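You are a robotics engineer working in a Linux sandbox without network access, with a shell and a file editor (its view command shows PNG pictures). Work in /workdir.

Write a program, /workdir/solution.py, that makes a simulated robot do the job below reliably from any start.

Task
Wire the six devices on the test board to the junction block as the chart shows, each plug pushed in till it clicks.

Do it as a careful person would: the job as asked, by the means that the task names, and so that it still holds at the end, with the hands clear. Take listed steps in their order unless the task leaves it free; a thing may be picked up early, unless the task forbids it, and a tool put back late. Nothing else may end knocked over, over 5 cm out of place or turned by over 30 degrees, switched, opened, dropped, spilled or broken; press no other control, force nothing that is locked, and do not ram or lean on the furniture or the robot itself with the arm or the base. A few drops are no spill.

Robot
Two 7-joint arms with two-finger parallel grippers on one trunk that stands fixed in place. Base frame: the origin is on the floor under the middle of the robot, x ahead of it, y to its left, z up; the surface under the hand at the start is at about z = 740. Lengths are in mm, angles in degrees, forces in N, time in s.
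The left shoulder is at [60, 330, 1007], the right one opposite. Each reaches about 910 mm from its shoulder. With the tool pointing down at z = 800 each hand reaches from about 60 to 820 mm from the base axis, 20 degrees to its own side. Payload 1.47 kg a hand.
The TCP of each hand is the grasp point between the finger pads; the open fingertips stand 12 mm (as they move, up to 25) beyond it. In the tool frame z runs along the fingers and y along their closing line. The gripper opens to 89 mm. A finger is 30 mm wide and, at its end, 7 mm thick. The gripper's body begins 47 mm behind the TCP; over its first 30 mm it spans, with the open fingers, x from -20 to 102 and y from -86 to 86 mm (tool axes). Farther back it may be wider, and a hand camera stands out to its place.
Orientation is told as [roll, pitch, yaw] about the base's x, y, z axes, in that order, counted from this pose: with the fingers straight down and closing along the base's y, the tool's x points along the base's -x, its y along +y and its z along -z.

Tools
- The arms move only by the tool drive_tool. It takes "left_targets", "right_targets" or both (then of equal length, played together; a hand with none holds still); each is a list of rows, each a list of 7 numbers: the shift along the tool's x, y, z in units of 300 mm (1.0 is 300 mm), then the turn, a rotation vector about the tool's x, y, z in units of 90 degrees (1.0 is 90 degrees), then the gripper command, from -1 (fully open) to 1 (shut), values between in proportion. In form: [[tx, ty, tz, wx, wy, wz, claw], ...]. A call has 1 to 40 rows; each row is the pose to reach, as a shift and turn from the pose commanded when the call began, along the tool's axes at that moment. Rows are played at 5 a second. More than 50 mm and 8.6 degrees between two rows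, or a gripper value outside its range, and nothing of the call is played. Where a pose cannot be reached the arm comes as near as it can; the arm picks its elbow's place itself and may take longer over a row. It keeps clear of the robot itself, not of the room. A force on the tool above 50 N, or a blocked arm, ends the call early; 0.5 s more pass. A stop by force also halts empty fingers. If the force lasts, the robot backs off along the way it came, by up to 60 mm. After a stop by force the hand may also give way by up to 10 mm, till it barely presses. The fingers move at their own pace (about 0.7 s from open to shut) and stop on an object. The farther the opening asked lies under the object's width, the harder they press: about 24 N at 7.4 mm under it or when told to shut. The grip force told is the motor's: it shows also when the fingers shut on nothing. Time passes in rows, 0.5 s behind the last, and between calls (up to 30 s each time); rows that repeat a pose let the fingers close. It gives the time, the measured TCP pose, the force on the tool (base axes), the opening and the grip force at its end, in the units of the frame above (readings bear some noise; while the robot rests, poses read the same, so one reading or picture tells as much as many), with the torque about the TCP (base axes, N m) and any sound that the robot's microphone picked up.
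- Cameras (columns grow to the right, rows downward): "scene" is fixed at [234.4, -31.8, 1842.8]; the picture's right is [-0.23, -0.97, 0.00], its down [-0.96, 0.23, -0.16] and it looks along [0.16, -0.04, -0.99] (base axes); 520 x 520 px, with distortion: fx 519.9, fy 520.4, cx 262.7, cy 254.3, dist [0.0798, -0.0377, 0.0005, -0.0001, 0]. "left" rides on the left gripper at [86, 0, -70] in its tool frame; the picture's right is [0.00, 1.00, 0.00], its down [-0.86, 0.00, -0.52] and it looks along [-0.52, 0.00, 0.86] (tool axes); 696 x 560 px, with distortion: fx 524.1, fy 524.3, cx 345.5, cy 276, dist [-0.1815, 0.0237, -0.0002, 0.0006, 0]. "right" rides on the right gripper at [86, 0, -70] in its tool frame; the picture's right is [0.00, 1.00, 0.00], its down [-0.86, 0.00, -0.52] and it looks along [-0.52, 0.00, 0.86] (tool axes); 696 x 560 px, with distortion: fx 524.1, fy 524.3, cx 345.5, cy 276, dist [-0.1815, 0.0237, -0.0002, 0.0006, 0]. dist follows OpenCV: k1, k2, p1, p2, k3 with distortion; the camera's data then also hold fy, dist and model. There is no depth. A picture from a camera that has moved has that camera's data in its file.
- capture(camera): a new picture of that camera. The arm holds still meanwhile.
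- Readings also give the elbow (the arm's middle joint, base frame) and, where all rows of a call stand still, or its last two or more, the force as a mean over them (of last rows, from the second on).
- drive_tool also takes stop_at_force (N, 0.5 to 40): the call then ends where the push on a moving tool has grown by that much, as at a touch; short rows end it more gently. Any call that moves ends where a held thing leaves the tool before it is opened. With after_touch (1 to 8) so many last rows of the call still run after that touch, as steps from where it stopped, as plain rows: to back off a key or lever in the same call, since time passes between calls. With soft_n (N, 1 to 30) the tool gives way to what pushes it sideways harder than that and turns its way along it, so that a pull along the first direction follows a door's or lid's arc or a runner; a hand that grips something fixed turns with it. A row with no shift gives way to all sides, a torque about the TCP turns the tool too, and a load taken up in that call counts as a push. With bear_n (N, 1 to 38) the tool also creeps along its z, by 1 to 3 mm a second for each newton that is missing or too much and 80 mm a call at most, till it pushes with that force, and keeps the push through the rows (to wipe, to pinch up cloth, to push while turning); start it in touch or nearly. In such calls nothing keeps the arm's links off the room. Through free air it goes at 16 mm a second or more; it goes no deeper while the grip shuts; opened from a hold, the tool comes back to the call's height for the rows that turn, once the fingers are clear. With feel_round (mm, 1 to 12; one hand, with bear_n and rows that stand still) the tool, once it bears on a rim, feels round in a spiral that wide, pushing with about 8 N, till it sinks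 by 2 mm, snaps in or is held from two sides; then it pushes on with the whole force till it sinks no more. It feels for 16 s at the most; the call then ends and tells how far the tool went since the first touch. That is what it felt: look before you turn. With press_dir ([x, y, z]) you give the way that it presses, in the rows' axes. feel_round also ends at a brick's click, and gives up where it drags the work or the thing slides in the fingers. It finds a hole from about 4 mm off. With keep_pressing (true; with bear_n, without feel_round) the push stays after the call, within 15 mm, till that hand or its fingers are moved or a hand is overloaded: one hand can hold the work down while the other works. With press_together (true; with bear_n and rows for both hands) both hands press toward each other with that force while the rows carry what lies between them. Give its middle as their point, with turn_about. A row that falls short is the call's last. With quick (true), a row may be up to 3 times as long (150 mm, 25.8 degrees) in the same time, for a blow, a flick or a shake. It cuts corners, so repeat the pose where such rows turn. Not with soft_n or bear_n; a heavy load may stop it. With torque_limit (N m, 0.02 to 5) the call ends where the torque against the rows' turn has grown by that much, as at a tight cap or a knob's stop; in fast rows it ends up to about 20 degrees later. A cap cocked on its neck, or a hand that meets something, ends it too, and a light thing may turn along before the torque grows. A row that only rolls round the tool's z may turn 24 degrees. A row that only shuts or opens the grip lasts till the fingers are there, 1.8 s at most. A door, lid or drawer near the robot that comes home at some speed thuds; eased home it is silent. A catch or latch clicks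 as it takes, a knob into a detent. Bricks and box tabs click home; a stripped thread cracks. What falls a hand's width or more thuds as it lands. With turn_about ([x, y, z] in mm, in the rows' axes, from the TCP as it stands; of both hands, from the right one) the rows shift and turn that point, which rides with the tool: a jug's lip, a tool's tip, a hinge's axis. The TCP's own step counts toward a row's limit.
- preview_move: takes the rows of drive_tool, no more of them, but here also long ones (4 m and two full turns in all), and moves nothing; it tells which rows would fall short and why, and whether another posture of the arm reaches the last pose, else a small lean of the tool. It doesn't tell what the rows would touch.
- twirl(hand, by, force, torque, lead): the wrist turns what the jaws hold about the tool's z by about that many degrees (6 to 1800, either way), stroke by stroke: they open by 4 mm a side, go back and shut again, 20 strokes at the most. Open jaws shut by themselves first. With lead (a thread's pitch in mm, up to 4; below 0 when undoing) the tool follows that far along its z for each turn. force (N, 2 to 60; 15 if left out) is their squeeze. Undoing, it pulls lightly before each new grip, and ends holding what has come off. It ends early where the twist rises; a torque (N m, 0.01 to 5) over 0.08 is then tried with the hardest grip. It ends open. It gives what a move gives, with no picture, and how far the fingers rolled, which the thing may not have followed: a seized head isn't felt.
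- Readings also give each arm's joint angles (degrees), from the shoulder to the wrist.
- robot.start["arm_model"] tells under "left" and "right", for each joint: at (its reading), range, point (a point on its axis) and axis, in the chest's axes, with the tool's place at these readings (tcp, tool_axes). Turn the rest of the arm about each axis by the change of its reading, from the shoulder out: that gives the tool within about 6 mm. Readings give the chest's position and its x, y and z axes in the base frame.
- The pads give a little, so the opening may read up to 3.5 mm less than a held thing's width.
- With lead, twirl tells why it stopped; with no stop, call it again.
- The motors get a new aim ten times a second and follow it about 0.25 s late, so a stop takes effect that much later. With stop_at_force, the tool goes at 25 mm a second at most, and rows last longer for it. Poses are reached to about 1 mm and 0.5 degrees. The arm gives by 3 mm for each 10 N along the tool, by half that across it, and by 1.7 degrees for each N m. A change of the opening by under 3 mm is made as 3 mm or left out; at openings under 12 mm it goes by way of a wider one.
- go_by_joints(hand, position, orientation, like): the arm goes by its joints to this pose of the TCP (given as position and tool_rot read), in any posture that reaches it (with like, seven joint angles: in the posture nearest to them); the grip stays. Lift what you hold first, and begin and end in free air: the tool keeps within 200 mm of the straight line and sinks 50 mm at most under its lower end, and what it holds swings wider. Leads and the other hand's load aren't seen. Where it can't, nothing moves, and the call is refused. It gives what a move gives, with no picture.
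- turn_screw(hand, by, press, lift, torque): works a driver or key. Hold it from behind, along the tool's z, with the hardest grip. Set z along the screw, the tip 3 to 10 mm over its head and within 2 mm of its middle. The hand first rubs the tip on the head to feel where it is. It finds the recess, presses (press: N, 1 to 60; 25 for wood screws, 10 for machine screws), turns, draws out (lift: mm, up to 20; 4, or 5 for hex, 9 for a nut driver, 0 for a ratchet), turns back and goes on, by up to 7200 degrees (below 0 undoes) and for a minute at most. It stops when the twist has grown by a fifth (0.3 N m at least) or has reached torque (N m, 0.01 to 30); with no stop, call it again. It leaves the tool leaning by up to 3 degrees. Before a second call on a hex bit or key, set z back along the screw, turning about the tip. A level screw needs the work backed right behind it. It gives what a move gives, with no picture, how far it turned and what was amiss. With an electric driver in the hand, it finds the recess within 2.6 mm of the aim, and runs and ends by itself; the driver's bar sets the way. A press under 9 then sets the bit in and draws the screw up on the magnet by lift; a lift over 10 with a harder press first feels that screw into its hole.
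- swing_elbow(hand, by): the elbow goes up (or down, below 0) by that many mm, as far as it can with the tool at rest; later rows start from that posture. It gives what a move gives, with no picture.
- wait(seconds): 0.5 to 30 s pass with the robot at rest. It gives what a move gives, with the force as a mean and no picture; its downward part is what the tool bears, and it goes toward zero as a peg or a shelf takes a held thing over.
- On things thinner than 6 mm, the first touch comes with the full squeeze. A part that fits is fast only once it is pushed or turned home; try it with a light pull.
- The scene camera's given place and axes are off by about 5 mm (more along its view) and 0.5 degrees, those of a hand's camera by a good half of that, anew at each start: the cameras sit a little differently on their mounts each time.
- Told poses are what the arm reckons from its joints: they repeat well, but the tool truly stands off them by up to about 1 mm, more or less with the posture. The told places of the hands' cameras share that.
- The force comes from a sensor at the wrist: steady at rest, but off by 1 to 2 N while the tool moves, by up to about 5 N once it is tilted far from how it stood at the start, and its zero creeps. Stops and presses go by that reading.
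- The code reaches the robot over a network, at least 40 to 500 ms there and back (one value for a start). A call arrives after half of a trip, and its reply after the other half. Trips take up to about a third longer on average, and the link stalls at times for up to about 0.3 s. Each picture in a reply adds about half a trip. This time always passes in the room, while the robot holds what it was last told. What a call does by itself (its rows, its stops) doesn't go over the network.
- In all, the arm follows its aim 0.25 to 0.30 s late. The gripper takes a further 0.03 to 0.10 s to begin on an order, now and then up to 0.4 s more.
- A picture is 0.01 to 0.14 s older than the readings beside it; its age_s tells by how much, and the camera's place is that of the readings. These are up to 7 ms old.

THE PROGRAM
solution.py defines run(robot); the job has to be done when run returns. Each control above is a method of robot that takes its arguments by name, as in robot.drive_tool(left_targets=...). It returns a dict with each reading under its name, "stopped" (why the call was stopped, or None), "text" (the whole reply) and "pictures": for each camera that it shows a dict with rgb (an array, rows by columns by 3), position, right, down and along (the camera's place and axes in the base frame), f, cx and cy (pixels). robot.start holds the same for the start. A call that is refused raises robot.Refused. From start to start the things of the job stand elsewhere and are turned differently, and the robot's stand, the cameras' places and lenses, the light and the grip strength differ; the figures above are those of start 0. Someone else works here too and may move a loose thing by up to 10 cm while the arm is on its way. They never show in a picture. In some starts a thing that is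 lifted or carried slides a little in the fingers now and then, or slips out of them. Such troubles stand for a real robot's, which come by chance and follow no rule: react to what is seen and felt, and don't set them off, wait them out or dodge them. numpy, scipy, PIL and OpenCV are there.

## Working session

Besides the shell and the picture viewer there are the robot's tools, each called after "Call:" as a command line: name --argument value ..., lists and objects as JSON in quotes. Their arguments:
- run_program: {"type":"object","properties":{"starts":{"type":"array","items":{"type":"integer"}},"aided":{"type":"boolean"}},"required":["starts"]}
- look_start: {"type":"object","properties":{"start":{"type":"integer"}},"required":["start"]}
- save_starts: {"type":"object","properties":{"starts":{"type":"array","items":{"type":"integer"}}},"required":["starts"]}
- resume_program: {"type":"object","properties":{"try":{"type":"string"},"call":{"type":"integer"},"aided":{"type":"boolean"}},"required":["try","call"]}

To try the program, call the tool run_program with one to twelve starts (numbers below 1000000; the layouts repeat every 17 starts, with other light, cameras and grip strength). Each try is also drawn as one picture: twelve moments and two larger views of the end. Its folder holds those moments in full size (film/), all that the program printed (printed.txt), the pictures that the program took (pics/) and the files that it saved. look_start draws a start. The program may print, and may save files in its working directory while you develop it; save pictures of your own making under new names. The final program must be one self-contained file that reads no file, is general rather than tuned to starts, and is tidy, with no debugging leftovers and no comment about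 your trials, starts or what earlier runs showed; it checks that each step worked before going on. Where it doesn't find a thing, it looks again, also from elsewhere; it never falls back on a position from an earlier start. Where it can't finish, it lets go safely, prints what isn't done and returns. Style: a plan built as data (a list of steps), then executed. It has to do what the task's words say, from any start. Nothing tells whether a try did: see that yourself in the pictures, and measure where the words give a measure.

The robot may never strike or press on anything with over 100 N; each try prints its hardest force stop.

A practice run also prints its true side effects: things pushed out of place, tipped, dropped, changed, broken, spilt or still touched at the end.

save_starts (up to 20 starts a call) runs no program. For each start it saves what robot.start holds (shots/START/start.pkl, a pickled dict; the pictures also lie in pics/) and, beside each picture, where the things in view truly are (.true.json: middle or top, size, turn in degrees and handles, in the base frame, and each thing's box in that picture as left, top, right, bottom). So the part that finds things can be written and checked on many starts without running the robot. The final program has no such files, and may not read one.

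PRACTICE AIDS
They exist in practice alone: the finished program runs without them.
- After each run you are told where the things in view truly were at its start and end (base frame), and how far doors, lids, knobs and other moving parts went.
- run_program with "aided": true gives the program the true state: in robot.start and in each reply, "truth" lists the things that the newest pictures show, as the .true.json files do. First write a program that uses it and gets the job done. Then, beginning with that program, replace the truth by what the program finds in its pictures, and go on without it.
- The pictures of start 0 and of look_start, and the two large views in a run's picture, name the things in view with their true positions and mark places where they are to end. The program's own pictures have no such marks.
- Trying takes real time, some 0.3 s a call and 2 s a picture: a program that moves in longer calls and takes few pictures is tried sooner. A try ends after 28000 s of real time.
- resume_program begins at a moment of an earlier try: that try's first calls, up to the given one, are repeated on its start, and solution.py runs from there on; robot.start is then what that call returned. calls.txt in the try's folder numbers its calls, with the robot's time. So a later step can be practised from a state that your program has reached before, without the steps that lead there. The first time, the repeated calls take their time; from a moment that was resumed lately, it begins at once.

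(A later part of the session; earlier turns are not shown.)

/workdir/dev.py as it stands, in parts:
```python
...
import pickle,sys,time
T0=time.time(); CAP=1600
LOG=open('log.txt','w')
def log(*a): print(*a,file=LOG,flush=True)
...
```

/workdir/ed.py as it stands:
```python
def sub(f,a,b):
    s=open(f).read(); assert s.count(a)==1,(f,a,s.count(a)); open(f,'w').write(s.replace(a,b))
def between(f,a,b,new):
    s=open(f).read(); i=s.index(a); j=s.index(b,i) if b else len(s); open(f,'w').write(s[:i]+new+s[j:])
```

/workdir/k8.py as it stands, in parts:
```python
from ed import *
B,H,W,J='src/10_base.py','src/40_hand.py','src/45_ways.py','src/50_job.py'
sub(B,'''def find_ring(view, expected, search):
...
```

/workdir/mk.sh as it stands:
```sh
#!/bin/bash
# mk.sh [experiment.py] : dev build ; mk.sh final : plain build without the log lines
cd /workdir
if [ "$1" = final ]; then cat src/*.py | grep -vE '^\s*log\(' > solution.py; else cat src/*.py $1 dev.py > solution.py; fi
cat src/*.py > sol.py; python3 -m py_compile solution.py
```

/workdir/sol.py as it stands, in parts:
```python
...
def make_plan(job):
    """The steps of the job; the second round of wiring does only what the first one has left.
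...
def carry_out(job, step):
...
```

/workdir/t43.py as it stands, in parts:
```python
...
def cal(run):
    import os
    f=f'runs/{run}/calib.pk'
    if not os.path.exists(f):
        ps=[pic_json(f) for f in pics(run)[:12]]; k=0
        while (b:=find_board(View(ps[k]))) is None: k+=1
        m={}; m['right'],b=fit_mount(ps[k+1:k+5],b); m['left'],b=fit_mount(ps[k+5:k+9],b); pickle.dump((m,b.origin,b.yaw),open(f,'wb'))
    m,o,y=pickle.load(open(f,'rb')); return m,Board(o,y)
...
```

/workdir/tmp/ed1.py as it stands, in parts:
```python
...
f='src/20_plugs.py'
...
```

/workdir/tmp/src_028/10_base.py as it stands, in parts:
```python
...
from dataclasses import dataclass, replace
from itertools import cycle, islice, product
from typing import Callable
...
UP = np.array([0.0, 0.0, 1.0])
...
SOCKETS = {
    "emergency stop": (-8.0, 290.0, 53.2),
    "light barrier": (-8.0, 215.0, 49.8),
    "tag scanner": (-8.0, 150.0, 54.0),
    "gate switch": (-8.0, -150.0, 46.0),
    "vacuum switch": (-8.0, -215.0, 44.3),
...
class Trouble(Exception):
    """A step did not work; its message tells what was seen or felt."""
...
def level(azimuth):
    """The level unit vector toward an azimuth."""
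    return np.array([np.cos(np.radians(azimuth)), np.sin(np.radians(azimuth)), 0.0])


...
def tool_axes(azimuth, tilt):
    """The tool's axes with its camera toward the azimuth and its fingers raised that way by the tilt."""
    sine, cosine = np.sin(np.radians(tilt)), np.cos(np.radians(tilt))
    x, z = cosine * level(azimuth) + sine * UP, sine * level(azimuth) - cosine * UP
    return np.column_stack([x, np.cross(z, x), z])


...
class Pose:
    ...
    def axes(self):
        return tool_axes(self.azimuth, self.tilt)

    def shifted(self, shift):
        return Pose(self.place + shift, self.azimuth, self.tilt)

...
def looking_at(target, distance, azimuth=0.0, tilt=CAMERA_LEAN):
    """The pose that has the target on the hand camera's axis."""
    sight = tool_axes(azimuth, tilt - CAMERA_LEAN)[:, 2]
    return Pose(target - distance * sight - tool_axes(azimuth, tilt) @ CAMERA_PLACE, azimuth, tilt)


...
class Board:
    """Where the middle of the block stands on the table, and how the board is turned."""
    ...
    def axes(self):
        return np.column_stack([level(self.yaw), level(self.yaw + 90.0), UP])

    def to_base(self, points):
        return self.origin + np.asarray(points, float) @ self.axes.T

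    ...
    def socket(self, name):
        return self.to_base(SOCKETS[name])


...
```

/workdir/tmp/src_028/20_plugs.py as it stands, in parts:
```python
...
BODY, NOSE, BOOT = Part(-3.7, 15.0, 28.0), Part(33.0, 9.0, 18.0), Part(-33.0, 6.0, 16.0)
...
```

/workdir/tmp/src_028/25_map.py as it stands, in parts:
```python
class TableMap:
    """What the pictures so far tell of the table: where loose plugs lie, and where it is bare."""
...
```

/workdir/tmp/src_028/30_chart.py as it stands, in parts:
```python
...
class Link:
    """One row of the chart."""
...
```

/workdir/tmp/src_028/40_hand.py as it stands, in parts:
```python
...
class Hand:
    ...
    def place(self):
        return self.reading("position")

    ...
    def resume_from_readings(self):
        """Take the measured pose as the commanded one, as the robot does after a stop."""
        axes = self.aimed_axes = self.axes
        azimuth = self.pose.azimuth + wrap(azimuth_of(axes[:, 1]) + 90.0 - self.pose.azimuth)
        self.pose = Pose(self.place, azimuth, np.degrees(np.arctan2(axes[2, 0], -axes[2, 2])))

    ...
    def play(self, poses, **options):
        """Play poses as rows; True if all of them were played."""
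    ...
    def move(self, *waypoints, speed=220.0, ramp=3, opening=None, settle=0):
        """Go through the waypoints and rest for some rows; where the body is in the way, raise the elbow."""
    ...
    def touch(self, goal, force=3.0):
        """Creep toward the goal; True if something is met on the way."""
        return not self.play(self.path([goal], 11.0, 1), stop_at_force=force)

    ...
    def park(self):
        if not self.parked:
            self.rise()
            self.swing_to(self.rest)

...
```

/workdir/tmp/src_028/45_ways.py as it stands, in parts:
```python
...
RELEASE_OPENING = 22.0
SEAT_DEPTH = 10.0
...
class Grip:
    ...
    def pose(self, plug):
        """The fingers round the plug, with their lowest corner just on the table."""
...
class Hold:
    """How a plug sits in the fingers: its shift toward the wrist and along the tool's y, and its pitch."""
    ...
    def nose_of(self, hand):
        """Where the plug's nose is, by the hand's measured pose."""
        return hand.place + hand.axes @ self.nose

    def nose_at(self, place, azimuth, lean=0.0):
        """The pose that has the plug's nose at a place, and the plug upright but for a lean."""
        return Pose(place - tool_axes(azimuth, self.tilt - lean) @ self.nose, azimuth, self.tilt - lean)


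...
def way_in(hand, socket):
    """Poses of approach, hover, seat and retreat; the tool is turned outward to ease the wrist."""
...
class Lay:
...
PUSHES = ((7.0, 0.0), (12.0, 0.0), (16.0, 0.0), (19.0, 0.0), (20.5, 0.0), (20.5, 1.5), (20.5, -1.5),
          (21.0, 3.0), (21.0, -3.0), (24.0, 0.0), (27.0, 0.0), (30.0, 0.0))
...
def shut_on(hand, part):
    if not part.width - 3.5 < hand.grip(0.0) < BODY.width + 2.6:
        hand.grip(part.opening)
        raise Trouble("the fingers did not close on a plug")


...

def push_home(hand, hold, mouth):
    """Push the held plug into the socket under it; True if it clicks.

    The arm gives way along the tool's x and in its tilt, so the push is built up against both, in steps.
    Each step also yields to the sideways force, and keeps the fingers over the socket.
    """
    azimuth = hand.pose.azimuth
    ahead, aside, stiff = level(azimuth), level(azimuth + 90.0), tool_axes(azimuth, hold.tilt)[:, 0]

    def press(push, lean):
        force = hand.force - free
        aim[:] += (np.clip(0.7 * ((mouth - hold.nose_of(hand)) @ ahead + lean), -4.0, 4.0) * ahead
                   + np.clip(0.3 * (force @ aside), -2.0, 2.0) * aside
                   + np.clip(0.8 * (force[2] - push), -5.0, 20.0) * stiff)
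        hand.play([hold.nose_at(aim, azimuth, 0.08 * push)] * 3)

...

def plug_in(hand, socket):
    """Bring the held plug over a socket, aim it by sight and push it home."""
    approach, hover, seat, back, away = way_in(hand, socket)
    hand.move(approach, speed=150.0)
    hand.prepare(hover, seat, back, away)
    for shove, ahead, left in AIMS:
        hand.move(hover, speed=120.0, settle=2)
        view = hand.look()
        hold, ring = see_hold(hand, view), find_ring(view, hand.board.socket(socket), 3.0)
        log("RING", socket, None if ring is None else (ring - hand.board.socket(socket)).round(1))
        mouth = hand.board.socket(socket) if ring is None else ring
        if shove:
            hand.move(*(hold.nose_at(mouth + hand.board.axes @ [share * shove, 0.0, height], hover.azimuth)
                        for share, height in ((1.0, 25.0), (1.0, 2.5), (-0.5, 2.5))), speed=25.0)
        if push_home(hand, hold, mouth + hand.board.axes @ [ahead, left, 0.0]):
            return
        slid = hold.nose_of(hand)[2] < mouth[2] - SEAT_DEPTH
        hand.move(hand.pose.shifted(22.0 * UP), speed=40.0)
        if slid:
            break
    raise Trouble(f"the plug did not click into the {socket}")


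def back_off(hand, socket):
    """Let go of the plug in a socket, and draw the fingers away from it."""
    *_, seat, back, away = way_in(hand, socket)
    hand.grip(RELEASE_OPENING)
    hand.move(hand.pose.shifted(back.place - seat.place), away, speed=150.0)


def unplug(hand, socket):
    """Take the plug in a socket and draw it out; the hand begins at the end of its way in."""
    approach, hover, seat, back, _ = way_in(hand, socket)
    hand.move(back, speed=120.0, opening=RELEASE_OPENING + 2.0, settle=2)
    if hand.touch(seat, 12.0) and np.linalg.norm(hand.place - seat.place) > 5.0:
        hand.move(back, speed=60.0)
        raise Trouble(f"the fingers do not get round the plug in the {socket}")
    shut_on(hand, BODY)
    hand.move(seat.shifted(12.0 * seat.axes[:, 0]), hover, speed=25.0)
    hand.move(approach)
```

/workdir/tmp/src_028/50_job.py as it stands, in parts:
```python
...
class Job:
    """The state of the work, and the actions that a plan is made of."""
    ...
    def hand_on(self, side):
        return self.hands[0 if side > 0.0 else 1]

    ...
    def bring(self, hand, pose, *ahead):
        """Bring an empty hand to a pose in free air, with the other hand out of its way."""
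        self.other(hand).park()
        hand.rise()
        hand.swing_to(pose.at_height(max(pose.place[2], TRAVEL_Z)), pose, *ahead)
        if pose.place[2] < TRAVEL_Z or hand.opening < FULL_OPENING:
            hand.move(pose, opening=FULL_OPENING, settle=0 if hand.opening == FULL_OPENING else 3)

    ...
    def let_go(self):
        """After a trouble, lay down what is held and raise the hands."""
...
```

```bash
cd /workdir && export OMP_NUM_THREADS=1 && cat > k9.py <<'E'
from ed import *
W='src/45_ways.py'
between(W,'def push_home(hand, hold, mouth):','def plug_in(hand, socket):','''def press(hand, hold, mouth, free, push, lean=0.0):
    """One step toward pushing the held plug down with a force; free is the force that was read in free air.

    The arm gives way along the tool's x and in its tilt, so the push is built up against both.
    The step also yields to the sideways force, and keeps the fingers over the socket.
    """
    azimuth, force = hand.pose.azimuth, hand.force - free
    ahead, aside, stiff = level(azimuth), level(azimuth + 90.0), tool_axes(azimuth, hold.tilt)[:, 0]
    aim = (hand.pose.place + hand.pose.axes @ hold.nose
           + np.clip(0.7 * ((mouth - hold.nose_of(hand)) @ ahead + lean), -4.0, 4.0) * ahead
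           + np.clip(0.3 * (force @ aside), -2.0, 2.0) * aside
           + np.clip(0.8 * (force[2] - push), -5.0, 20.0) * stiff)
    hand.play([hold.nose_at(aim, azimuth, 0.08 * push)] * 3)
    log("PUSH", push, lean, (np.array([ahead, aside, UP]) @ (hold.nose_of(hand) - mouth)).round(1), (np.array([ahead, aside, UP]) @ (hand.force - free)).round(1), hand.sounds)


def push_home(hand, hold, mouth):
    """Line the held plug up with the socket under it and push it in, harder step by step; True if it clicks."""
    aim, azimuth = mouth + 5.0 * UP, hand.pose.azimuth
    for _ in range(4):
        hand.move(hold.nose_at(aim, azimuth), speed=60.0, settle=2)
        miss = (mouth - hold.nose_of(hand)) * [1.0, 1.0, 0.0]
        if np.linalg.norm(miss) < 0.45:
            break
        aim += 0.8 * miss
    free, hand.sounds = hand.force, ""
    hand.move(hold.nose_at(aim - 8.0 * UP, azimuth), speed=15.0)
    depths = []
    for push, lean in PUSHES:
        press(hand, hold, mouth, free, push, lean)
        depths.append(mouth[2] - hold.nose_of(hand)[2])
        on_the_rim = len(depths) == 3 and depths[2] < max(depths[0] + 1.0, 2.0)
        if "snap" in hand.sounds or on_the_rim or depths[-1] > SEAT_DEPTH + 1.5:
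            break
    press(hand, hold, mouth, free, 4.0)
    return "snap" in hand.sounds


''')
between(W,'def unplug(hand, socket):',None,'''def take_in_socket(hand, socket, higher=0.0):
    """Shut the fingers on the plug in a socket, from the end of the way in; tell the force in free air."""
    *_, seat, back, _ = (pose.shifted(higher * UP) for pose in way_in(hand, socket))
    hand.move(back, speed=120.0, opening=RELEASE_OPENING + 2.0, settle=2)
    free = hand.force
    try:
        if hand.touch(seat, 12.0) and np.linalg.norm(hand.place - seat.place) > 5.0:
            raise Trouble(f"the fingers do not get round the plug in the {socket}")
        shut_on(hand, BODY)
    except Trouble:
        hand.move(back, speed=60.0)
        raise
    return free


def unplug(hand, socket):
    approach, hover, seat, *_ = way_in(hand, socket)
    take_in_socket(hand, socket)
    hand.move(seat.shifted(12.0 * seat.axes[:, 0]), hover, speed=25.0)
    hand.move(approach)


def push_again(hand, socket):
    """Push home a plug that has risen in its socket; it is taken high up, above the cables that lie on the board."""
    hold, mouth = Hold(), hand.board.socket(socket)
    free, hand.sounds = take_in_socket(hand, socket, 9.0), ""
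    for push, lean in takewhile(lambda _: "snap" not in hand.sounds, PUSHES[:7]):
        press(hand, hold, mouth, free, push, lean)
    press(hand, hold, mouth, free, 4.0)
    back_off(hand, socket)
''')
sub('src/10_base.py','cycle, islice, product','cycle, islice, product, takewhile')
E
python3 k9.py; cat > mk11.py <<'E'
from t43 import *
tab={}
for run in ['026_start64']+[f'028_start{s}' for s in range(70,80)]:
    m,b=cal(run); calls=open(f'runs/{run}/calls.txt').read().split('\n')[:-1]; n,t=calls[-1].split()[:2]
    tab[float(t)]=(b.origin.tolist(),float(b.yaw),[m['left'].tolist(),m['right'].tolist()]); print(run,n,t,b.origin.round(1),round(b.yaw,2))
open('tab11.py','w').write(f'''
TAB={tab}
def ready_job(robot):
    o,y,ms=TAB[min(TAB,key=lambda t:abs(t-robot.start['t']))]
    job=Job(robot); job.board=Board(np.array(o),y); job.table=TableMap(job.board)
    for h,m in zip(job.hands,ms): h.board=job.board; h.mount_error=np.array(m)
    job.links={{l.device:l for l in [Link('emergency stop','yellow','port 2'),Link('light barrier','grey','port 4'),Link('tag scanner','grey','port 1'),Link('gate switch','yellow','port 3'),Link('vacuum switch','grey','port 6'),Link('signal lamp','grey','port 5')]}}
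    job.seated={{s:job.hand_on(SOCKETS[s][1]) for s in SOCKETS}}
    return job
''')
E
python3 mk11.py; grep -n "class Link" -A22 src/30_chart.py
```

```text
026_start64 458 857.2 [517.4 -99.  740.3] -0.07
028_start70 431 898.5 [ 567.4 -150.2  739.9] -0.21
028_start71 480 1026.2 [568.3   0.9 739.5] 0.02
028_start72 578 1146.7 [618.7  49.7 739.9] -0.04
028_start73 425 793.8 [567.4 -99.5 739.9] -0.19
028_start74 509 1133.8 [516.6  -0.1 739.8] -0.04
028_start75 505 1032.5 [ 566.8 -151.2  739.4] -0.07
028_start76 503 963.9 [ 518.9 -150.2  739.7] -0.13
028_start77 421 897.8 [668.6 -48.9 740. ] -0.0
028_start78 555 1056.3 [518.4 -99.7 740.2] -0.01
028_start79 542 965.5 [ 567.  -149.8  739.8] 0.01
27:class Link:
28-    """One row of the chart."""
29-    device: str
30-    colour: str
31-    port: str
32-
33-    @property
34-    def side(self):
35-        """1 for a device on the left of the block, -1 for one on its right."""
36-        return np.sign(SOCKETS[self.device][1])
37-
38-    @property
39-    def sockets(self):
40-        return {self.device, self.port}
41-
42-
43-def find_chart(view, board):
44-    """The middle of the chart's foot on the table, and the way that its back faces."""
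45-    step = 2.0
46-    points = grid(board.to_base([PLATE_BACK + 140.0, 0.0, 2.0]), 130, 560, step)
47-    cover = (TableView(view).covered(points) - 0.5) * view.shows(points)
48-    offsets = grid(np.zeros(3), 130, 250, step)
49-    best_score, best = 0.6, None
```

```bash
cd /workdir && export OMP_NUM_THREADS=1 && cat > e11.py <<'E'

def views(job,tag):
    R=job.hands[0].robot; zs={}
    for hand in job.hands:
        for left,d,az,tilt in ((150,320,-45,70),(150,320,45,70))+(((150,340,0,60),) if tag=='r1' else ()):
            az*=hand.outward
            job.bring(hand,looking_at(job.board.to_base([0,hand.outward*left,55])-45*level(az),d,az,tilt))
            r=R.capture(camera=hand.side); log('VIEW',tag,R.n,hand.side,az)
            for t in r['truth']:
                if 'plug' in t['name']:
                    s=min(SOCKETS,key=lambda s:np.linalg.norm(job.board.socket(s)[:2]-t['centre'][:2]))
                    zs[s]=round(t['centre'][2]-740-SOCKETS[s][2]-15.3,1)
    print(tag,[zs.get(s) for s in SOCKETS]); return zs
def run(robot):
    job=ready_job(robot); zs=views(job,'r1')
    high=[s for s in zs if zs[s]>2]
    rng=np.random.default_rng(int(robot.start['t'])); names=[s for s in rng.permutation(list(SOCKETS)) if s not in high][:4]
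    def at(s,f):
        hand=job.hand_on(SOCKETS[s][1]); *_,seat,back,away=way_in(hand,s)
        try:
            job.bring(hand,away,back,seat); f(hand)
        except Trouble as e: print('TROUBLE',s,e); job.let_go()
    for s,d in zip(names,(7.5,9.5,7,8)):
        def pull(hand):
            take_in_socket(hand,s,5.); base=hand.pose; x=base.axes[:,0]; hand.sounds=''; z=hand.place[2]
            for k in (3,d-1.5,d): hand.play([base.shifted(k*x)]*3)
            print('pull',s,d,round(hand.place[2]-z,1),hand.sounds); hand.resume_from_readings(); hand.play([hand.pose]*2); back_off(hand,s)
        at(s,pull)
    views(job,'r2')
    for s in high+names:
        def again(hand): push_again(hand,s); print('again',s,hand.sounds)
        at(s,again)
    views(job,'r3')
    job.park(); robot.wait(seconds=30); robot.wait(seconds=30); robot.capture(camera='scene')
E
cat tab11.py e11.py > tmp/e.py && sed -i 's/CAP=1600/CAP=2600/' dev.py && ./mk.sh tmp/e.py
```

```text
(no output)
```

Call:
resume_program --try "028_start74" --call 509 --aided true

```text
start 74: the program ran to its end; ended at 1434 s after 101 calls; force stops 1, the hardest at 56 N; side effects: none; picture: runs/029_start74/film.png
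truly, at the start (base frame, mm): yellow lead middle [251.0, 175.0, 743.0]; yellow plug middle [272.0, 307.0, 747.0], turned -19.0 degrees; yellow plug middle [312.0, 294.0, 747.0], turned -19.0 degrees; grey lead middle [324.0, -135.0, 743.0]; grey plug middle [286.0, -7.0, 747.0], turned -172.0 degrees; grey plug middle [327.0, -1.0, 747.0], turned -174.0 degrees; grey lead middle [346.0, -336.0, 743.0]; grey plug middle [289.0, -215.0, 747.0], turned -164.0 degrees; grey plug middle [330.0, -203.0, 747.0], turned -165.0 degrees; yellow lead middle [424.0, 237.0, 743.0]; yellow plug middle [404.0, 344.0, 747.0], turned 32.0 degrees; yellow plug middle [405.0, 371.0, 747.0], turned 51.0 degrees; grey lead middle [404.0, -80.0, 743.0]; grey plug middle [406.0, 51.0, 747.0], turned 177.0 degrees; grey plug middle [447.0, 49.0, 747.0], turned -1.0 degrees; grey lead middle [419.0, -320.0, 744.0]
truly, at the end (base frame, mm): yellow lead middle [548.0, 375.0, 784.0]; yellow plug middle [421.0, 483.0, 748.0], turned 46.0 degrees; yellow plug middle [510.0, 290.0, 809.0], turned 45.0 degrees; grey lead middle [498.0, -331.0, 783.0]; grey plug middle [327.0, -414.0, 747.0], turned 111.0 degrees; grey plug middle [509.0, -215.0, 800.0], turned -39.0 degrees; grey lead middle [538.0, 142.0, 771.0]; grey plug middle [365.0, 244.0, 748.0], turned 64.0 degrees; grey plug middle [557.0, -30.0, 757.0], turned 126.0 degrees; yellow lead middle [539.0, 83.0, 811.0]; yellow plug middle [448.0, -7.0, 747.0], turned 0.0 degrees; yellow plug middle [485.0, 184.0, 762.0], turned -49.0 degrees; grey lead middle [508.0, 170.0, 783.0]; grey plug middle [518.0, 85.0, 795.0], turned 25.0 degrees; grey plug middle [324.0, 235.0, 748.0], turned -105.0 degrees; grey lead middle [554.0, -176.0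, 848.0]
r1 [0.5, -57.1, None, None, 0.4, -52.3, -0.3, None, None, -47.3, None, None]
TROUBLE port 4 the fingers did not close on a plug
TROUBLE tag scanner the fingers did not close on a plug
TROUBLE port 2 the fingers did not close on a plug
TROUBLE port 3 the fingers did not close on a plug
r2 [0.5, -57.1, None, None, 0.4, -52.3, -0.3, None, None, -48.3, None, None]
TROUBLE port 4 the fingers did not close on a plug
TROUBLE tag scanner the fingers did not close on a plug
TROUBLE port 2 the fingers did not close on a plug
TROUBLE port 3 the fingers did not close on a plug
r3 [0.5, -57.1, None, None, 0.4, -52.3, -0.3, None, None, -48.3, None, None]
```

```bash
cd /workdir; grep -n -i "stopped\|force" runs/029_start74/log.txt | cut -c1-260 | head; sed -n 20,36p runs/029_start74/log.txt | cut -c1-220; cat e2.py; nproc
```

```text
14 swing<swing_to R t1161/3156 [424.3  16.7 955.7] [  0  40 160] F [ 0.  -0.3 -0.3] w 88.9 j [ 56   2   2 124 -49  56 107] ['stops so far: 1, the hardest at 56 N']
15 take_in_socket<pull R t1164/3160 [471.7  -0.6 821.6] [  0  70 161] F [ 0.4 -0.5 -0.3] w 23.5 j [ 62  30  -1 123 -88  68 150] ['stops so far: 1, the hardest at 56 N']
16 touch<take_in_socket R t1168/3165 [496.9  -9.5 811.4] [  0  70 161] F [ 0.2 -0.4 -0.3] w 23.5 j [ 60  32  -2 121 -91  66 151] ['stops so far: 1, the hardest at 56 N']
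17 grip<shut_on R t1169/3168 [496.7  -9.2 811.7] [  0  70 161] F [0.2 0.2 0.8] w 0.0 j [ 60  32  -2 121 -91  66 151] ['stops so far: 1, the hardest at 56 N']
18 grip<shut_on R t1170/3172 [496.7  -9.3 811.6] [  0  70 161] F [ 0.3 -0.4 -0.4] w 27.9 j [ 60  32  -2 121 -91  66 151] ['stops so far: 1, the hardest at 56 N']
19 take_in_socket<pull R t1172/3176 [471.4  -0.2 821.2] [  0  70 161] F [ 0.2 -0.3 -0.3] w 27.9 j [ 62  30  -1 123 -88  68 150] ['stops so far: 1, the hardest at 56 N']
20 rise<let_go R t1174/3178 [471.1  -0.8 930.5] [  0  70 161] F [ 0.2 -0.4 -0.3] w 27.9 j [ 61  14   0 126 -83  69 137] ['stops so far: 1, the hardest at 56 N']
21 swing<swing_to R t1179/3183 [ 379.4 -540.2 1069.8] [  0  31 160] F [ 0.2 -0.5 -0.2] w 27.9 j [-30 -42  -6 147   5  45 -18] ['stops so far: 1, the hardest at 56 N']
22 swing<swing_to L t1182/3188 [423.4 100.1 969.9] [   0   40 -150] F [-0.1 -0.3  0. ] w 88.9 j [ 42 -13   7 137 -47  57 106] ['stops so far: 1, the hardest at 56 N']
23 take_in_socket<pull L t1186/3192 [467.  126.2 835.2] [   0   70 -150] F [-0.3 -0.3  0.1] w 24.4 j [ 42  19  11 138 -90  72 155] ['stops so far: 1, the hardest at 56 N']
24 touch<take_in_socket L t1189/3196 [490.7 139.7 825.4] [   1   70 -150] F [-0.4 -0.4 -0.1] w 24.4 j [ 40  21   9 137 -94  70 156] ['stops so far: 1, the hardest at 56 N']
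25 grip<shut_on L t1191/3198 [490.5 139.5 825.6] [   1   70 -150] F [-0.4 -0.5 -0.1] w 0.0 j [ 40  21   9 137 -94  70 156] ['stops so far: 1, the hardest at 56 N']
26 grip<shut_on L t1192/3199 [490.5 139.5 825.5] [   1   70 -150] F [-0.4 -0.4  0. ] w 27.9 j [ 40  21   9 137 -94  70 156] ['stops so far: 1, the hardest at 56 N']
27 take_in_socket<pull L t1194/3201 [467.  126.6 835.1] [   1   70 -150] F [-0.2 -0.4  0. ] w 27.9 j [ 43  19  11 138 -90  72 155] ['stops so far: 1, the hardest at 56 N']
28 rise<let_go L t1196/3203 [466.7 126.7 930. ] [   1   70 -150] F [-0.5 -0.3 -0.2] w 27.9 j [ 42   3  12 140 -83  71 141] ['stops so far: 1, the hardest at 56 N']
29 swing<swing_to L t1198/3205 [424.4  16.9 955.8] [   0   40 -160] F [-0.2 -0.4  0. ] w 27.9 j [ 42  -3  13 130 -50  53 106] ['stops so far: 1, the hardest at 56 N']
30 bring<at L t1200/3207 [424.6  17.4 955.7] [   0   40 -160] F [ 0.  -0.4  0.1] w 88.9 j [ 42  -3  13 130 -50  53 106] ['stops so far: 1, the hardest at 56 N']

_run0=run
def run(robot):
    try: _run0(robot)
    except Exception as e:
        import traceback; tb=traceback.extract_tb(e.__traceback__); print('EXC',repr(e),[(f.name,f.line[:60]) for f in tb[-3:]])
    robot.capture(camera='scene')
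2
```

```bash
cd /workdir && export OMP_NUM_THREADS=1 && python3 - <<'E'
from ed import *
sub('e11.py','''    job=ready_job(robot); zs=views(job,'r1')
''','''    job=Job(robot)
    for step in make_plan(job)[:10]:
        if not carry_out(job, step): print('FAILED',step.title); return
    pickle.dump(({h.side:(h.mount_error,h.board.origin,h.board.yaw) for h in job.hands}),open('cal.pk','wb'))
    zs=views(job,'r1')
''')
sub('e11.py',"high=[s for s in zs if zs[s]>2]","high=[s for s in zs if 2<zs[s]<9]")
sub('e11.py',"int(robot.start['t'])","int(robot.last['t'])")
sub('e11.py',"robot.wait(seconds=30); robot.wait(seconds=30); robot.capture(camera='scene')","robot.wait(seconds=20)")
E
sed -i 's/CAP=2600/CAP=1900/' dev.py; cat e11.py e2.py > tmp/e.py && ./mk.sh tmp/e.py && python3 -c "import pyflakes" 2>/dev/null; python3 -m pyflakes sol.py 2>/dev/null | grep -v "'log'" | head
```

```text
(no output)
```

Call:
run_program --starts '[80,81,82,83,84,91]' --aided true

```text
start 80: the program ran to its end; ended at 1479 s after 813 calls; force stops 0; side effects: none; picture: runs/030_start80/film.png
truly, at the start (base frame, mm): yellow lead middle [409.0, 357.0, 743.0]; yellow plug middle [420.0, 487.0, 747.0], turned -6.0 degrees; yellow plug middle [462.0, 483.0, 747.0], turned 173.0 degrees; grey lead middle [333.0, -148.0, 743.0]; grey plug middle [341.0, -14.0, 747.0], turned 168.0 degrees; grey plug middle [382.0, -23.0, 747.0], turned 166.0 degrees; grey lead middle [393.0, -393.0, 743.0]; grey plug middle [351.0, -266.0, 747.0], turned -171.0 degrees; grey plug middle [393.0, -259.0, 747.0], turned -172.0 degrees; yellow lead middle [422.0, 190.0, 743.0]; yellow plug middle [446.0, 322.0, 747.0], turned -19.0 degrees; yellow plug middle [486.0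, 308.0, 747.0], turned 160.0 degrees; grey lead middle [451.0, -146.0, 743.0]; grey plug middle [437.0, -36.0, 747.0], turned -156.0 degrees; grey plug middle [475.0, -19.0, 747.0], turned -156.0 degrees; grey lead middle [489.0, -387.0, 743.0]
truly, at the end (base frame, mm): yellow lead middle [628.0, 147.0, 812.0]; yellow plug middle [575.0, 285.0, 801.0], turned -112.0 degrees; yellow plug middle [568.0, 51.0, 795.0], turned -62.0 degrees; grey lead middle [630.0, 76.0, 804.0]; grey plug middle [616.0, 245.0, 771.0], turned -20.0 degrees; grey plug middle [567.0, -17.0, 795.0], turned -90.0 degrees; grey lead middle [577.0, -202.0, 820.0]; grey plug middle [570.0, -50.0, 796.0], turned 80.0 degrees; grey plug middle [559.0, -289.0, 800.0], turned -25.0 degrees; yellow lead middle [563.0, -119.0, 802.0]; yellow plug middle [559.0, -149.0, 801.0], turned -36.0 degrees; yellow plug middle [567.0, 17.0, 795.0], turned 173.0 degrees; grey lead middle [620.0, 85.0, 809.0]; grey plug middle [568.0, 85.0, 795.0], turned 25.0 degrees; grey plug middle [560.0, 150.0, 809.0], turned 13.0 degrees; grey lead middle [663.0, -119.0, 816.0]
wire the vacuum switch: the plug did not click into the vacuum switch
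wire the gate switch: the right hand did not arrive (stopped in row 5 (right hand): the held thing left the tool; the commanded pose is now the measured one)
wire the light barrier: the plug did not click into the port 4
r1 [1.5, -0.1, -0.3, -0.3, None, 0.7, -0.3, -0.3, -0.3, -0.3, -0.3, None]
pull vacuum switch 7.5 8.8 heard: pop
pull light barrier 9.5 9.7 heard: pop
pull emergency stop 7 8.9 heard: pop
pull port 6 8 3.2 
r2 [-7.5, -34.1, -0.3, -0.3, None, 0.7, -0.3, -0.3, -0.3, -0.3, 0.7, None]
TROUBLE vacuum switch the fingers did not close on a plug
TROUBLE light barrier the fingers did not close on a plug
TROUBLE emergency stop the fingers did not close on a plug
again port 6 
r3 [-7.5, -34.1, -0.3, -0.3, None, 0.7, -0.3, -0.3, -0.3, -0.3, 0.7, None]

start 81: the program ran to its end; ended at 1049 s after 526 calls; force stops 0; side effects: none; picture: runs/030_start81/film.png
truly, at the start (base frame, mm): yellow lead middle [306.0, 201.0, 743.0]; yellow plug middle [269.0, 330.0, 747.0], turned 7.0 degrees; yellow plug middle [311.0, 335.0, 747.0], turned -174.0 degrees; grey lead middle [280.0, -105.0, 743.0]; grey plug middle [277.0, 29.0, 747.0], turned 172.0 degrees; grey plug middle [319.0, 24.0, 747.0], turned 170.0 degrees; grey lead middle [279.0, -483.0, 744.0]; grey plug middle [285.0, -347.0, 747.0], turned -12.0 degrees; grey plug middle [326.0, -358.0, 748.0], turned -36.0 degrees; yellow lead middle [416.0, 79.0, 743.0]; yellow plug middle [374.0, 207.0, 747.0], turned 10.0 degrees; yellow plug middle [416.0, 213.0, 747.0], turned -171.0 degrees; grey lead middle [391.0, -193.0, 743.0]; grey plug middle [372.0, -73.0, 747.0], turned 175.0 degrees; grey plug middle [414.0, -76.0, 747.0], turned -5.0 degrees; grey lead middle [344.0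, -409.0, 743.0]
truly, at the end (base frame, mm): yellow lead middle [556.0, 76.0, 870.0]; yellow plug middle [509.0, 189.0, 809.0], turned 39.0 degrees; yellow plug middle [518.0, -49.0, 795.0], turned -87.0 degrees; grey lead middle [585.0, 26.0, 822.0]; grey plug middle [517.0, -15.0, 795.0], turned 15.0 degrees; grey plug middle [509.0, 49.0, 810.0], turned -129.0 degrees; grey lead middle [541.0, -4.0, 881.0]; grey plug middle [510.0, 115.0, 805.0], turned 136.0 degrees; grey plug middle [517.0, -117.0, 795.0], turned -14.0 degrees; yellow lead middle [533.0, -182.0, 832.0]; yellow plug middle [510.0, -250.0, 802.0], turned 75.0 degrees; yellow plug middle [518.0, -83.0, 795.0], turned -24.0 degrees; grey lead middle [556.0, -287.0, 843.0]; grey plug middle [510.0, -315.0, 800.0], turned -19.0 degrees; grey plug middle [518.0, -185.0, 795.0], turned -9.0 degrees; grey lead middle [571.0, -277.0, 832.0]
wire the signal lamp: the grey plug is not where it should be
wire the emergency stop: the yellow plug is not where it should be
EXC Trouble('the right hand did not arrive (out of reach)') [('bring', 'hand.swing_to(pose.at_height(max(pose.place[2], TRAVEL_Z)), '), ('swing_to', 'self.move(pose)'), ('move', 'raise Trouble(f"the {self.side} hand did not arrive ({self.r')]

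start 82: the program ran to its end; ended at 1043 s after 557 calls; force stops 0; side effects: none; picture: runs/030_start82/film.png
truly, at the start (base frame, mm): yellow lead middle [316.0, 98.0, 743.0]; yellow plug middle [332.0, 231.0, 747.0], turned -16.0 degrees; yellow plug middle [372.0, 220.0, 747.0], turned 164.0 degrees; grey lead middle [414.0, -152.0, 748.0]; grey plug middle [339.0, -42.0, 747.0], turned -158.0 degrees; grey plug middle [378.0, -26.0, 747.0], turned -158.0 degrees; grey lead middle [359.0, -491.0, 756.0]; grey plug middle [323.0, -363.0, 747.0], turned -165.0 degrees; grey plug middle [362.0, -359.0, 748.0], turned -175.0 degrees; yellow lead middle [491.0, 185.0, 743.0]; yellow plug middle [547.0, 258.0, 747.0], turned 7.0 degrees; yellow plug middle [589.0, 261.0, 747.0], turned -176.0 degrees; grey lead middle [383.0, -248.0, 743.0]; grey plug middle [415.0, -118.0, 747.0], turned 157.0 degrees; grey plug middle [453.0, -134.0, 747.0], turned 145.0 degrees; grey lead middle [468.0, -530.0, 746.0]
truly, at the end (base frame, mm): yellow lead middle [616.0, 21.0, 853.0]; yellow plug middle [560.0, 138.0, 810.0], turned 33.0 degrees; yellow plug middle [567.0, -99.0, 795.0], turned -23.0 degrees; grey lead middle [637.0, -2.0, 830.0]; grey plug middle [567.0, -65.0, 795.0], turned 12.0 degrees; grey plug middle [560.0, 0.0, 809.0], turned -9.0 degrees; grey lead middle [604.0, -328.0, 865.0]; grey plug middle [570.0, -201.0, 796.0], turned 81.0 degrees; grey plug middle [560.0, -440.0, 799.0], turned -134.0 degrees; yellow lead middle [569.0, -238.0, 814.0]; yellow plug middle [568.0, -133.0, 795.0], turned 29.0 degrees; yellow plug middle [561.0, -299.0, 801.0], turned 158.0 degrees; grey lead middle [634.0, -66.0, 862.0];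 grey plug middle [601.0, 72.0, 815.0], turned -63.0 degrees; grey plug middle [568.0, -166.0, 795.0], turned -25.0 degrees; grey lead middle [631.0, -313.0, 873.0]
wire the signal lamp: the right hand did not arrive (stopped in row 5 (right hand): the held thing left the tool; the commanded pose is now the measured one)
r1 [1.5, -0.1, -0.3, -0.3, None, -0.3, -0.3, -0.3, -0.3, -0.3, -0.3, None]
pull port 6 7.5 1.7 
pull light barrier 9.5 9.8 heard: pop
pull gate switch 7 2.1 
pull port 2 8 1.7 
r2 [1.5, 9.9, -0.3, 0.7, None, -0.3, -0.3, 0.7, -0.3, -0.3, -0.3, None]
TROUBLE port 6 the fingers did not close on a plug
TROUBLE light barrier the fingers did not close on a plug
again gate switch 
again port 2 
r3 [1.5, 9.9, -0.3, -0.3, None, -0.3, -0.3, -0.3, -0.3, -0.3, 0.7, None]

start 83: the program ran to its end; ended at 1095 s after 573 calls; force stops 0; side effects: none; picture: runs/030_start83/film.png
truly, at the start (base frame, mm): yellow lead middle [251.0, 214.0, 743.0]; yellow plug middle [271.0, 347.0, 747.0], turned -18.0 degrees; yellow plug middle [311.0, 334.0, 747.0], turned -18.0 degrees; grey lead middle [265.0, -59.0, 743.0]; grey plug middle [288.0, 73.0, 747.0], turned -16.0 degrees; grey plug middle [328.0, 59.0, 747.0], turned -18.0 degrees; grey lead middle [327.0, -345.0, 743.0]; grey plug middle [273.0, -223.0, 747.0], turned -165.0 degrees; grey plug middle [314.0, -211.0, 747.0], turned 28.0 degrees; yellow lead middle [381.0, 179.0, 743.0]; yellow plug middle [365.0, 273.0, 747.0], turned 10.0 degrees; yellow plug middle [407.0, 279.0, 747.0], turned -171.0 degrees; grey lead middle [363.0, -18.0, 743.0]; grey plug middle [390.0, 113.0, 748.0], turned 151.0 degrees; grey plug middle [430.0, 98.0, 747.0], turned 156.0 degrees; grey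 lead middle [344.0, -364.0, 746.0]
truly, at the end (base frame, mm): yellow lead middle [565.0, -55.0, 804.0]; yellow plug middle [518.0, 17.0, 795.0], turned 56.0 degrees; yellow plug middle [446.0, -74.0, 756.0], turned 38.0 degrees; grey lead middle [483.0, -81.0, 812.0]; grey plug middle [341.0, 3.0, 748.0], turned 78.0 degrees; grey plug middle [517.0, -18.0, 796.0], turned -17.0 degrees; grey lead middle [598.0, -201.0, 783.0]; grey plug middle [565.0, -63.0, 758.0], turned -134.0 degrees; grey plug middle [510.0, -213.0, 800.0], turned -21.0 degrees; yellow lead middle [325.0, 420.0, 749.0]; yellow plug middle [353.0, 243.0, 752.0], turned -143.0 degrees; yellow plug middle [462.0, 525.0, 748.0], turned -76.0 degrees; grey lead middle [510.0, 174.0, 827.0]; grey plug middle [509.0, 150.0, 809.0], turned 20.0 degrees; grey plug middle [517.0, 85.0, 795.0], turned -152.0 degrees; grey lead middle [587.0, -198.0, 790.0]
wire the tag scanner: the grey plug is not where it should be
r1 [1.5, 0.9, -0.3, 0.7, 0.4, None, -0.3, -0.3, -0.3, 0.7, None, -0.3]
pull port 5 7.5 8.4 heard: pop
pull port 6 9.5 10.0 heard: pop
pull tag scanner 7 2.0 
pull gate switch 8 5.8 
r2 [1.5, 0.9, 1.7, None, 0.4, None, -0.3, -0.3, -0.3, 0.7, -37.3, -37.3]
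TROUBLE port 5 the fingers did not close on a plug
TROUBLE port 6 the fingers did not close on a plug
again tag scanner 
TROUBLE gate switch the fingers did not close on a plug
r3 [-60.5, -53.1, -0.3, None, 0.4, None, -0.3, -0.3, -47.3, 0.7, -37.3, -39.3]

start 84: the program ran to its end; ended at 1246 s after 656 calls; force stops 0; side effects: none; picture: runs/030_start84/film.png
truly, at the start (base frame, mm): yellow lead middle [399.0, 135.0, 743.0]; yellow plug middle [382.0, 247.0, 747.0], turned -15.0 degrees; yellow plug middle [423.0, 236.0, 747.0], turned 164.0 degrees; grey lead middle [436.0, -78.0, 743.0]; grey plug middle [379.0, 44.0, 747.0], turned -164.0 degrees; grey plug middle [420.0, 55.0, 748.0], turned 28.0 degrees; grey lead middle [427.0, -346.0, 743.0]; grey plug middle [366.0, -227.0, 747.0], turned -162.0 degrees; grey plug middle [406.0, -214.0, 747.0], turned -163.0 degrees; yellow lead middle [503.0, 247.0, 743.0]; yellow plug middle [458.0, 370.0, 747.0], turned 18.0 degrees; yellow plug middle [498.0, 383.0, 747.0], turned -162.0 degrees; grey lead middle [534.0, -160.0, 749.0]; grey plug middle [502.0, -39.0, 747.0], turned -160.0 degrees; grey plug middle [541.0, -24.0, 747.0], turned -160.0 degrees; grey lead middle [532.0, -376.0, 743.0]
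truly, at the end (base frame, mm): yellow lead middle [631.0, -134.0, 829.0]; yellow plug middle [617.0, -34.0, 795.0], turned -13.0 degrees; yellow plug middle [609.0, -199.0, 801.0], turned -24.0 degrees; grey lead middle [679.0, -218.0, 882.0]; grey plug middle [620.0, -138.0, 801.0], turned 165.0 degrees; grey plug middle [610.0, -265.0, 799.0], turned -35.0 degrees; grey lead middle [659.0, -225.0, 866.0]; grey plug middle [618.0, -101.0, 795.0], turned 84.0 degrees; grey plug middle [610.0, -340.0, 799.0], turned -38.0 degrees; yellow lead middle [705.0, 69.0, 802.0]; yellow plug middle [648.0, 189.0, 757.0], turned -94.0 degrees; yellow plug middle [618.0, 1.0, 795.0], turned -54.0 degrees; grey lead middle [670.0, 77.0, 810.0]; grey plug middle [618.0, 35.0, 795.0], turned 16.0 degrees; grey plug middle [565.0, 171.0, 765.0], turned -90.0 degrees; grey lead middle [664.0, 56.0, 865.0]
wire the gate switch: the fingers did not come down on the table
wire the gate switch: the fingers did not come down on the table
r1 [0.5, None, -0.3, -0.3, -0.6, -0.3, -0.3, -0.3, -0.3, None, -0.3, -0.3]
pull port 6 7.5 4.2 
pull tag scanner 9.5 10.0 heard: pop
pull emergency stop 7 8.8 heard: pop
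pull signal lamp 8 2.3 
r2 [None, -40.1, None, -0.3, -0.6, 2.7, -0.3, -0.3, -0.3, None, -0.3, 0.7]
again port 6 
TROUBLE tag scanner the fingers did not close on a plug
TROUBLE emergency stop the fingers did not close on a plug
again signal lamp 
r3 [None, -40.1, None, -0.3, -0.6, -0.3, -0.3, -0.3, -0.3, None, -0.3, 5.7]

start 91: the program ran to its end; ended at 960 s after 481 calls; force stops 0; side effects: none; picture: runs/030_start91/film.png
truly, at the start (base frame, mm): yellow lead middle [251.0, 175.0, 743.0]; yellow plug middle [272.0, 307.0, 747.0], turned -19.0 degrees; yellow plug middle [312.0, 294.0, 747.0], turned -19.0 degrees; grey lead middle [324.0, -135.0, 743.0]; grey plug middle [286.0, -7.0, 747.0], turned -172.0 degrees; grey plug middle [327.0, -1.0, 747.0], turned -174.0 degrees; grey lead middle [346.0, -336.0, 743.0]; grey plug middle [290.0, -215.0, 747.0], turned -164.0 degrees; grey plug middle [330.0, -203.0, 747.0], turned -165.0 degrees; yellow lead middle [424.0, 237.0, 743.0]; yellow plug middle [404.0, 345.0, 747.0], turned 32.0 degrees; yellow plug middle [405.0, 371.0, 747.0], turned 51.0 degrees; grey lead middle [404.0, -80.0, 743.0]; grey plug middle [406.0, 51.0, 747.0], turned 177.0 degrees; grey plug middle [447.0, 49.0, 747.0], turned -1.0 degrees; grey lead middle [420.0, -320.0, 744.0]
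truly, at the end (base frame, mm): yellow lead middle [559.0, 171.0, 856.0]; yellow plug middle [518.0, 51.0, 795.0], turned 117.0 degrees; yellow plug middle [510.0, 290.0, 810.0], turned 44.0 degrees; grey lead middle [582.0, -158.0, 868.0]; grey plug middle [518.0, -85.0, 795.0], turned 27.0 degrees; grey plug middle [510.0, -215.0, 800.0], turned -34.0 degrees; grey lead middle [59.0, -158.0, 59.0]; yellow lead middle [485.0, -84.0, 804.0]; yellow plug middle [519.0, 17.0, 795.0], turned -64.0 degrees; yellow plug middle [510.0, -150.0, 801.0], turned -52.0 degrees; grey lead middle [586.0, 136.0, 824.0]; grey plug middle [517.0, 85.0, 795.0], turned 10.0 degrees; grey plug middle [510.0, 150.0, 809.0], turned -48.0 degrees; grey lead middle [555.0, -176.0, 852.0]; grey plug middle [509.0, -289.0, 799.0], turned -36.0 degrees; grey plug middle [518.0, -51.0, 795.0], turned -96.0 degrees
wire the emergency stop: the left hand did not arrive (stopped in row 5 (left hand): the held thing left the tool; the commanded pose is now the measured one)
wire the gate switch: the plug did not click into the port 3
wire the light barrier: no loose grey lead is in view
wire the light barrier: no loose grey lead is in view
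wire the light barrier: no loose grey lead is in view
wire the light barrier: no loose grey lead is in view
wire the light barrier: no loose grey lead is in view
wire the light barrier: no loose grey lead is in view
FAILED wire the light barrier
```

```bash
cd /workdir; grep -n "CHOOSE\|TROUBLE\|SHIFT\|DRAW\|AGAIN\|thud\|FOUND\|pop" runs/030_start91/log.txt | cut -c1-220 | head -60
```

```text
36:CHOOSE Link(device='signal lamp', colour='grey', port='port 5') right [ 404.5 -195.5] signal lamp [ 403.6 -500.1] -122 -41 12
40:FOUND True (array([-0.,  1.]), -1, 'crowd', np.float64(0.0), 'hits', np.False_)
73:FOUND True (array([  5., -24.]), 9, 'crowd', np.float64(0.0), 'hits', np.False_)
112:CHOOSE Link(device='emergency stop', colour='yellow', port='port 2') left [312.1 293.3] emergency stop [401.9 499.9] 122 -52 10
116:FOUND True (array([-1.,  0.]), 1, 'crowd', np.float64(0.0), 'hits', np.False_)
150:FOUND True (array([ -8., -11.]), 2, 'crowd', np.float64(0.0), 'hits', np.False_)
156:TROUBLE the left hand did not arrive (stopped in row 5 (left hand): the held thing left the tool; the commanded pose is now the measured one)
162:FOUND True (array([ -2., -25.]), 5, 'crowd', np.float64(0.0), 'hits', np.False_)
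198:CHOOSE Link(device='vacuum switch', colour='grey', port='port 6') right [328.8  -2.9] vacuum switch [ 403.7 -425.1] -122 -27 8
202:FOUND True (array([-1.,  1.]), -1, 'crowd', np.float64(0.0), 'hits', np.False_)
236:FOUND True (array([-62.,  46.]), -26, 'crowd', np.float64(0.0), 'hits', np.False_)
240:FOUND True (array([-0., -0.]), 0, 'crowd', np.float64(0.0), 'hits', np.False_)
276:CHOOSE Link(device='gate switch', colour='yellow', port='port 3') left [404.6 344.8] port 3 [345.9 177.6] 142 107 5
280:FOUND True (array([-0., -0.]), 0, 'crowd', np.float64(0.31), 'hits', np.True_)
281:SHIFT left [404.4 344.7] 122 [340.4 332.1] 135 -33.0 0.0 0.0 [0.22, 0.44, 0.19]
295:FOUND True (array([-6., -2.]), 10, 'crowd', np.float64(0.0), 'hits', np.False_)
379:TROUBLE the plug did not click into the port 3
396:CHOOSE Link(device='gate switch', colour='yellow', port='port 3') right [339.1 142.6] gate switch [ 338.5 -311.3] -142 -38 5
400:FOUND True (array([-1.,  1.]), 1, 'crowd', np.float64(0.0), 'hits', np.False_)
431:FOUND True (array([-28.,  -6.]), 72, 'crowd', np.float64(0.0), 'hits', np.False_)
486:CHOOSE Link(device='tag scanner', colour='grey', port='port 1') left [406.1  51.7] port 1 [345.7 245.6] 142 -54 3
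490:FOUND True (array([-0., -1.]), 1, 'crowd', np.float64(0.0), 'hits', np.False_)
496:386 lay_and_plug_in<begin L t787/2140 [ 319.    52.  1200.4] [  0  31 168] F [ 0.7 -0.6 -0.5] w 14.8 j [ 49 -34   7 119 -18  73  46] ['heard: thud, thud']
523:FOUND True (array([-18.,  11.]), -2, 'crowd', np.float64(0.0), 'hits', np.False_)
561:TROUBLE no loose grey lead is in view
571:TROUBLE no loose grey lead is in view
581:TROUBLE no loose grey lead is in view
591:TROUBLE no loose grey lead is in view
601:TROUBLE no loose grey lead is in view
611:TROUBLE no loose grey lead is in view
```

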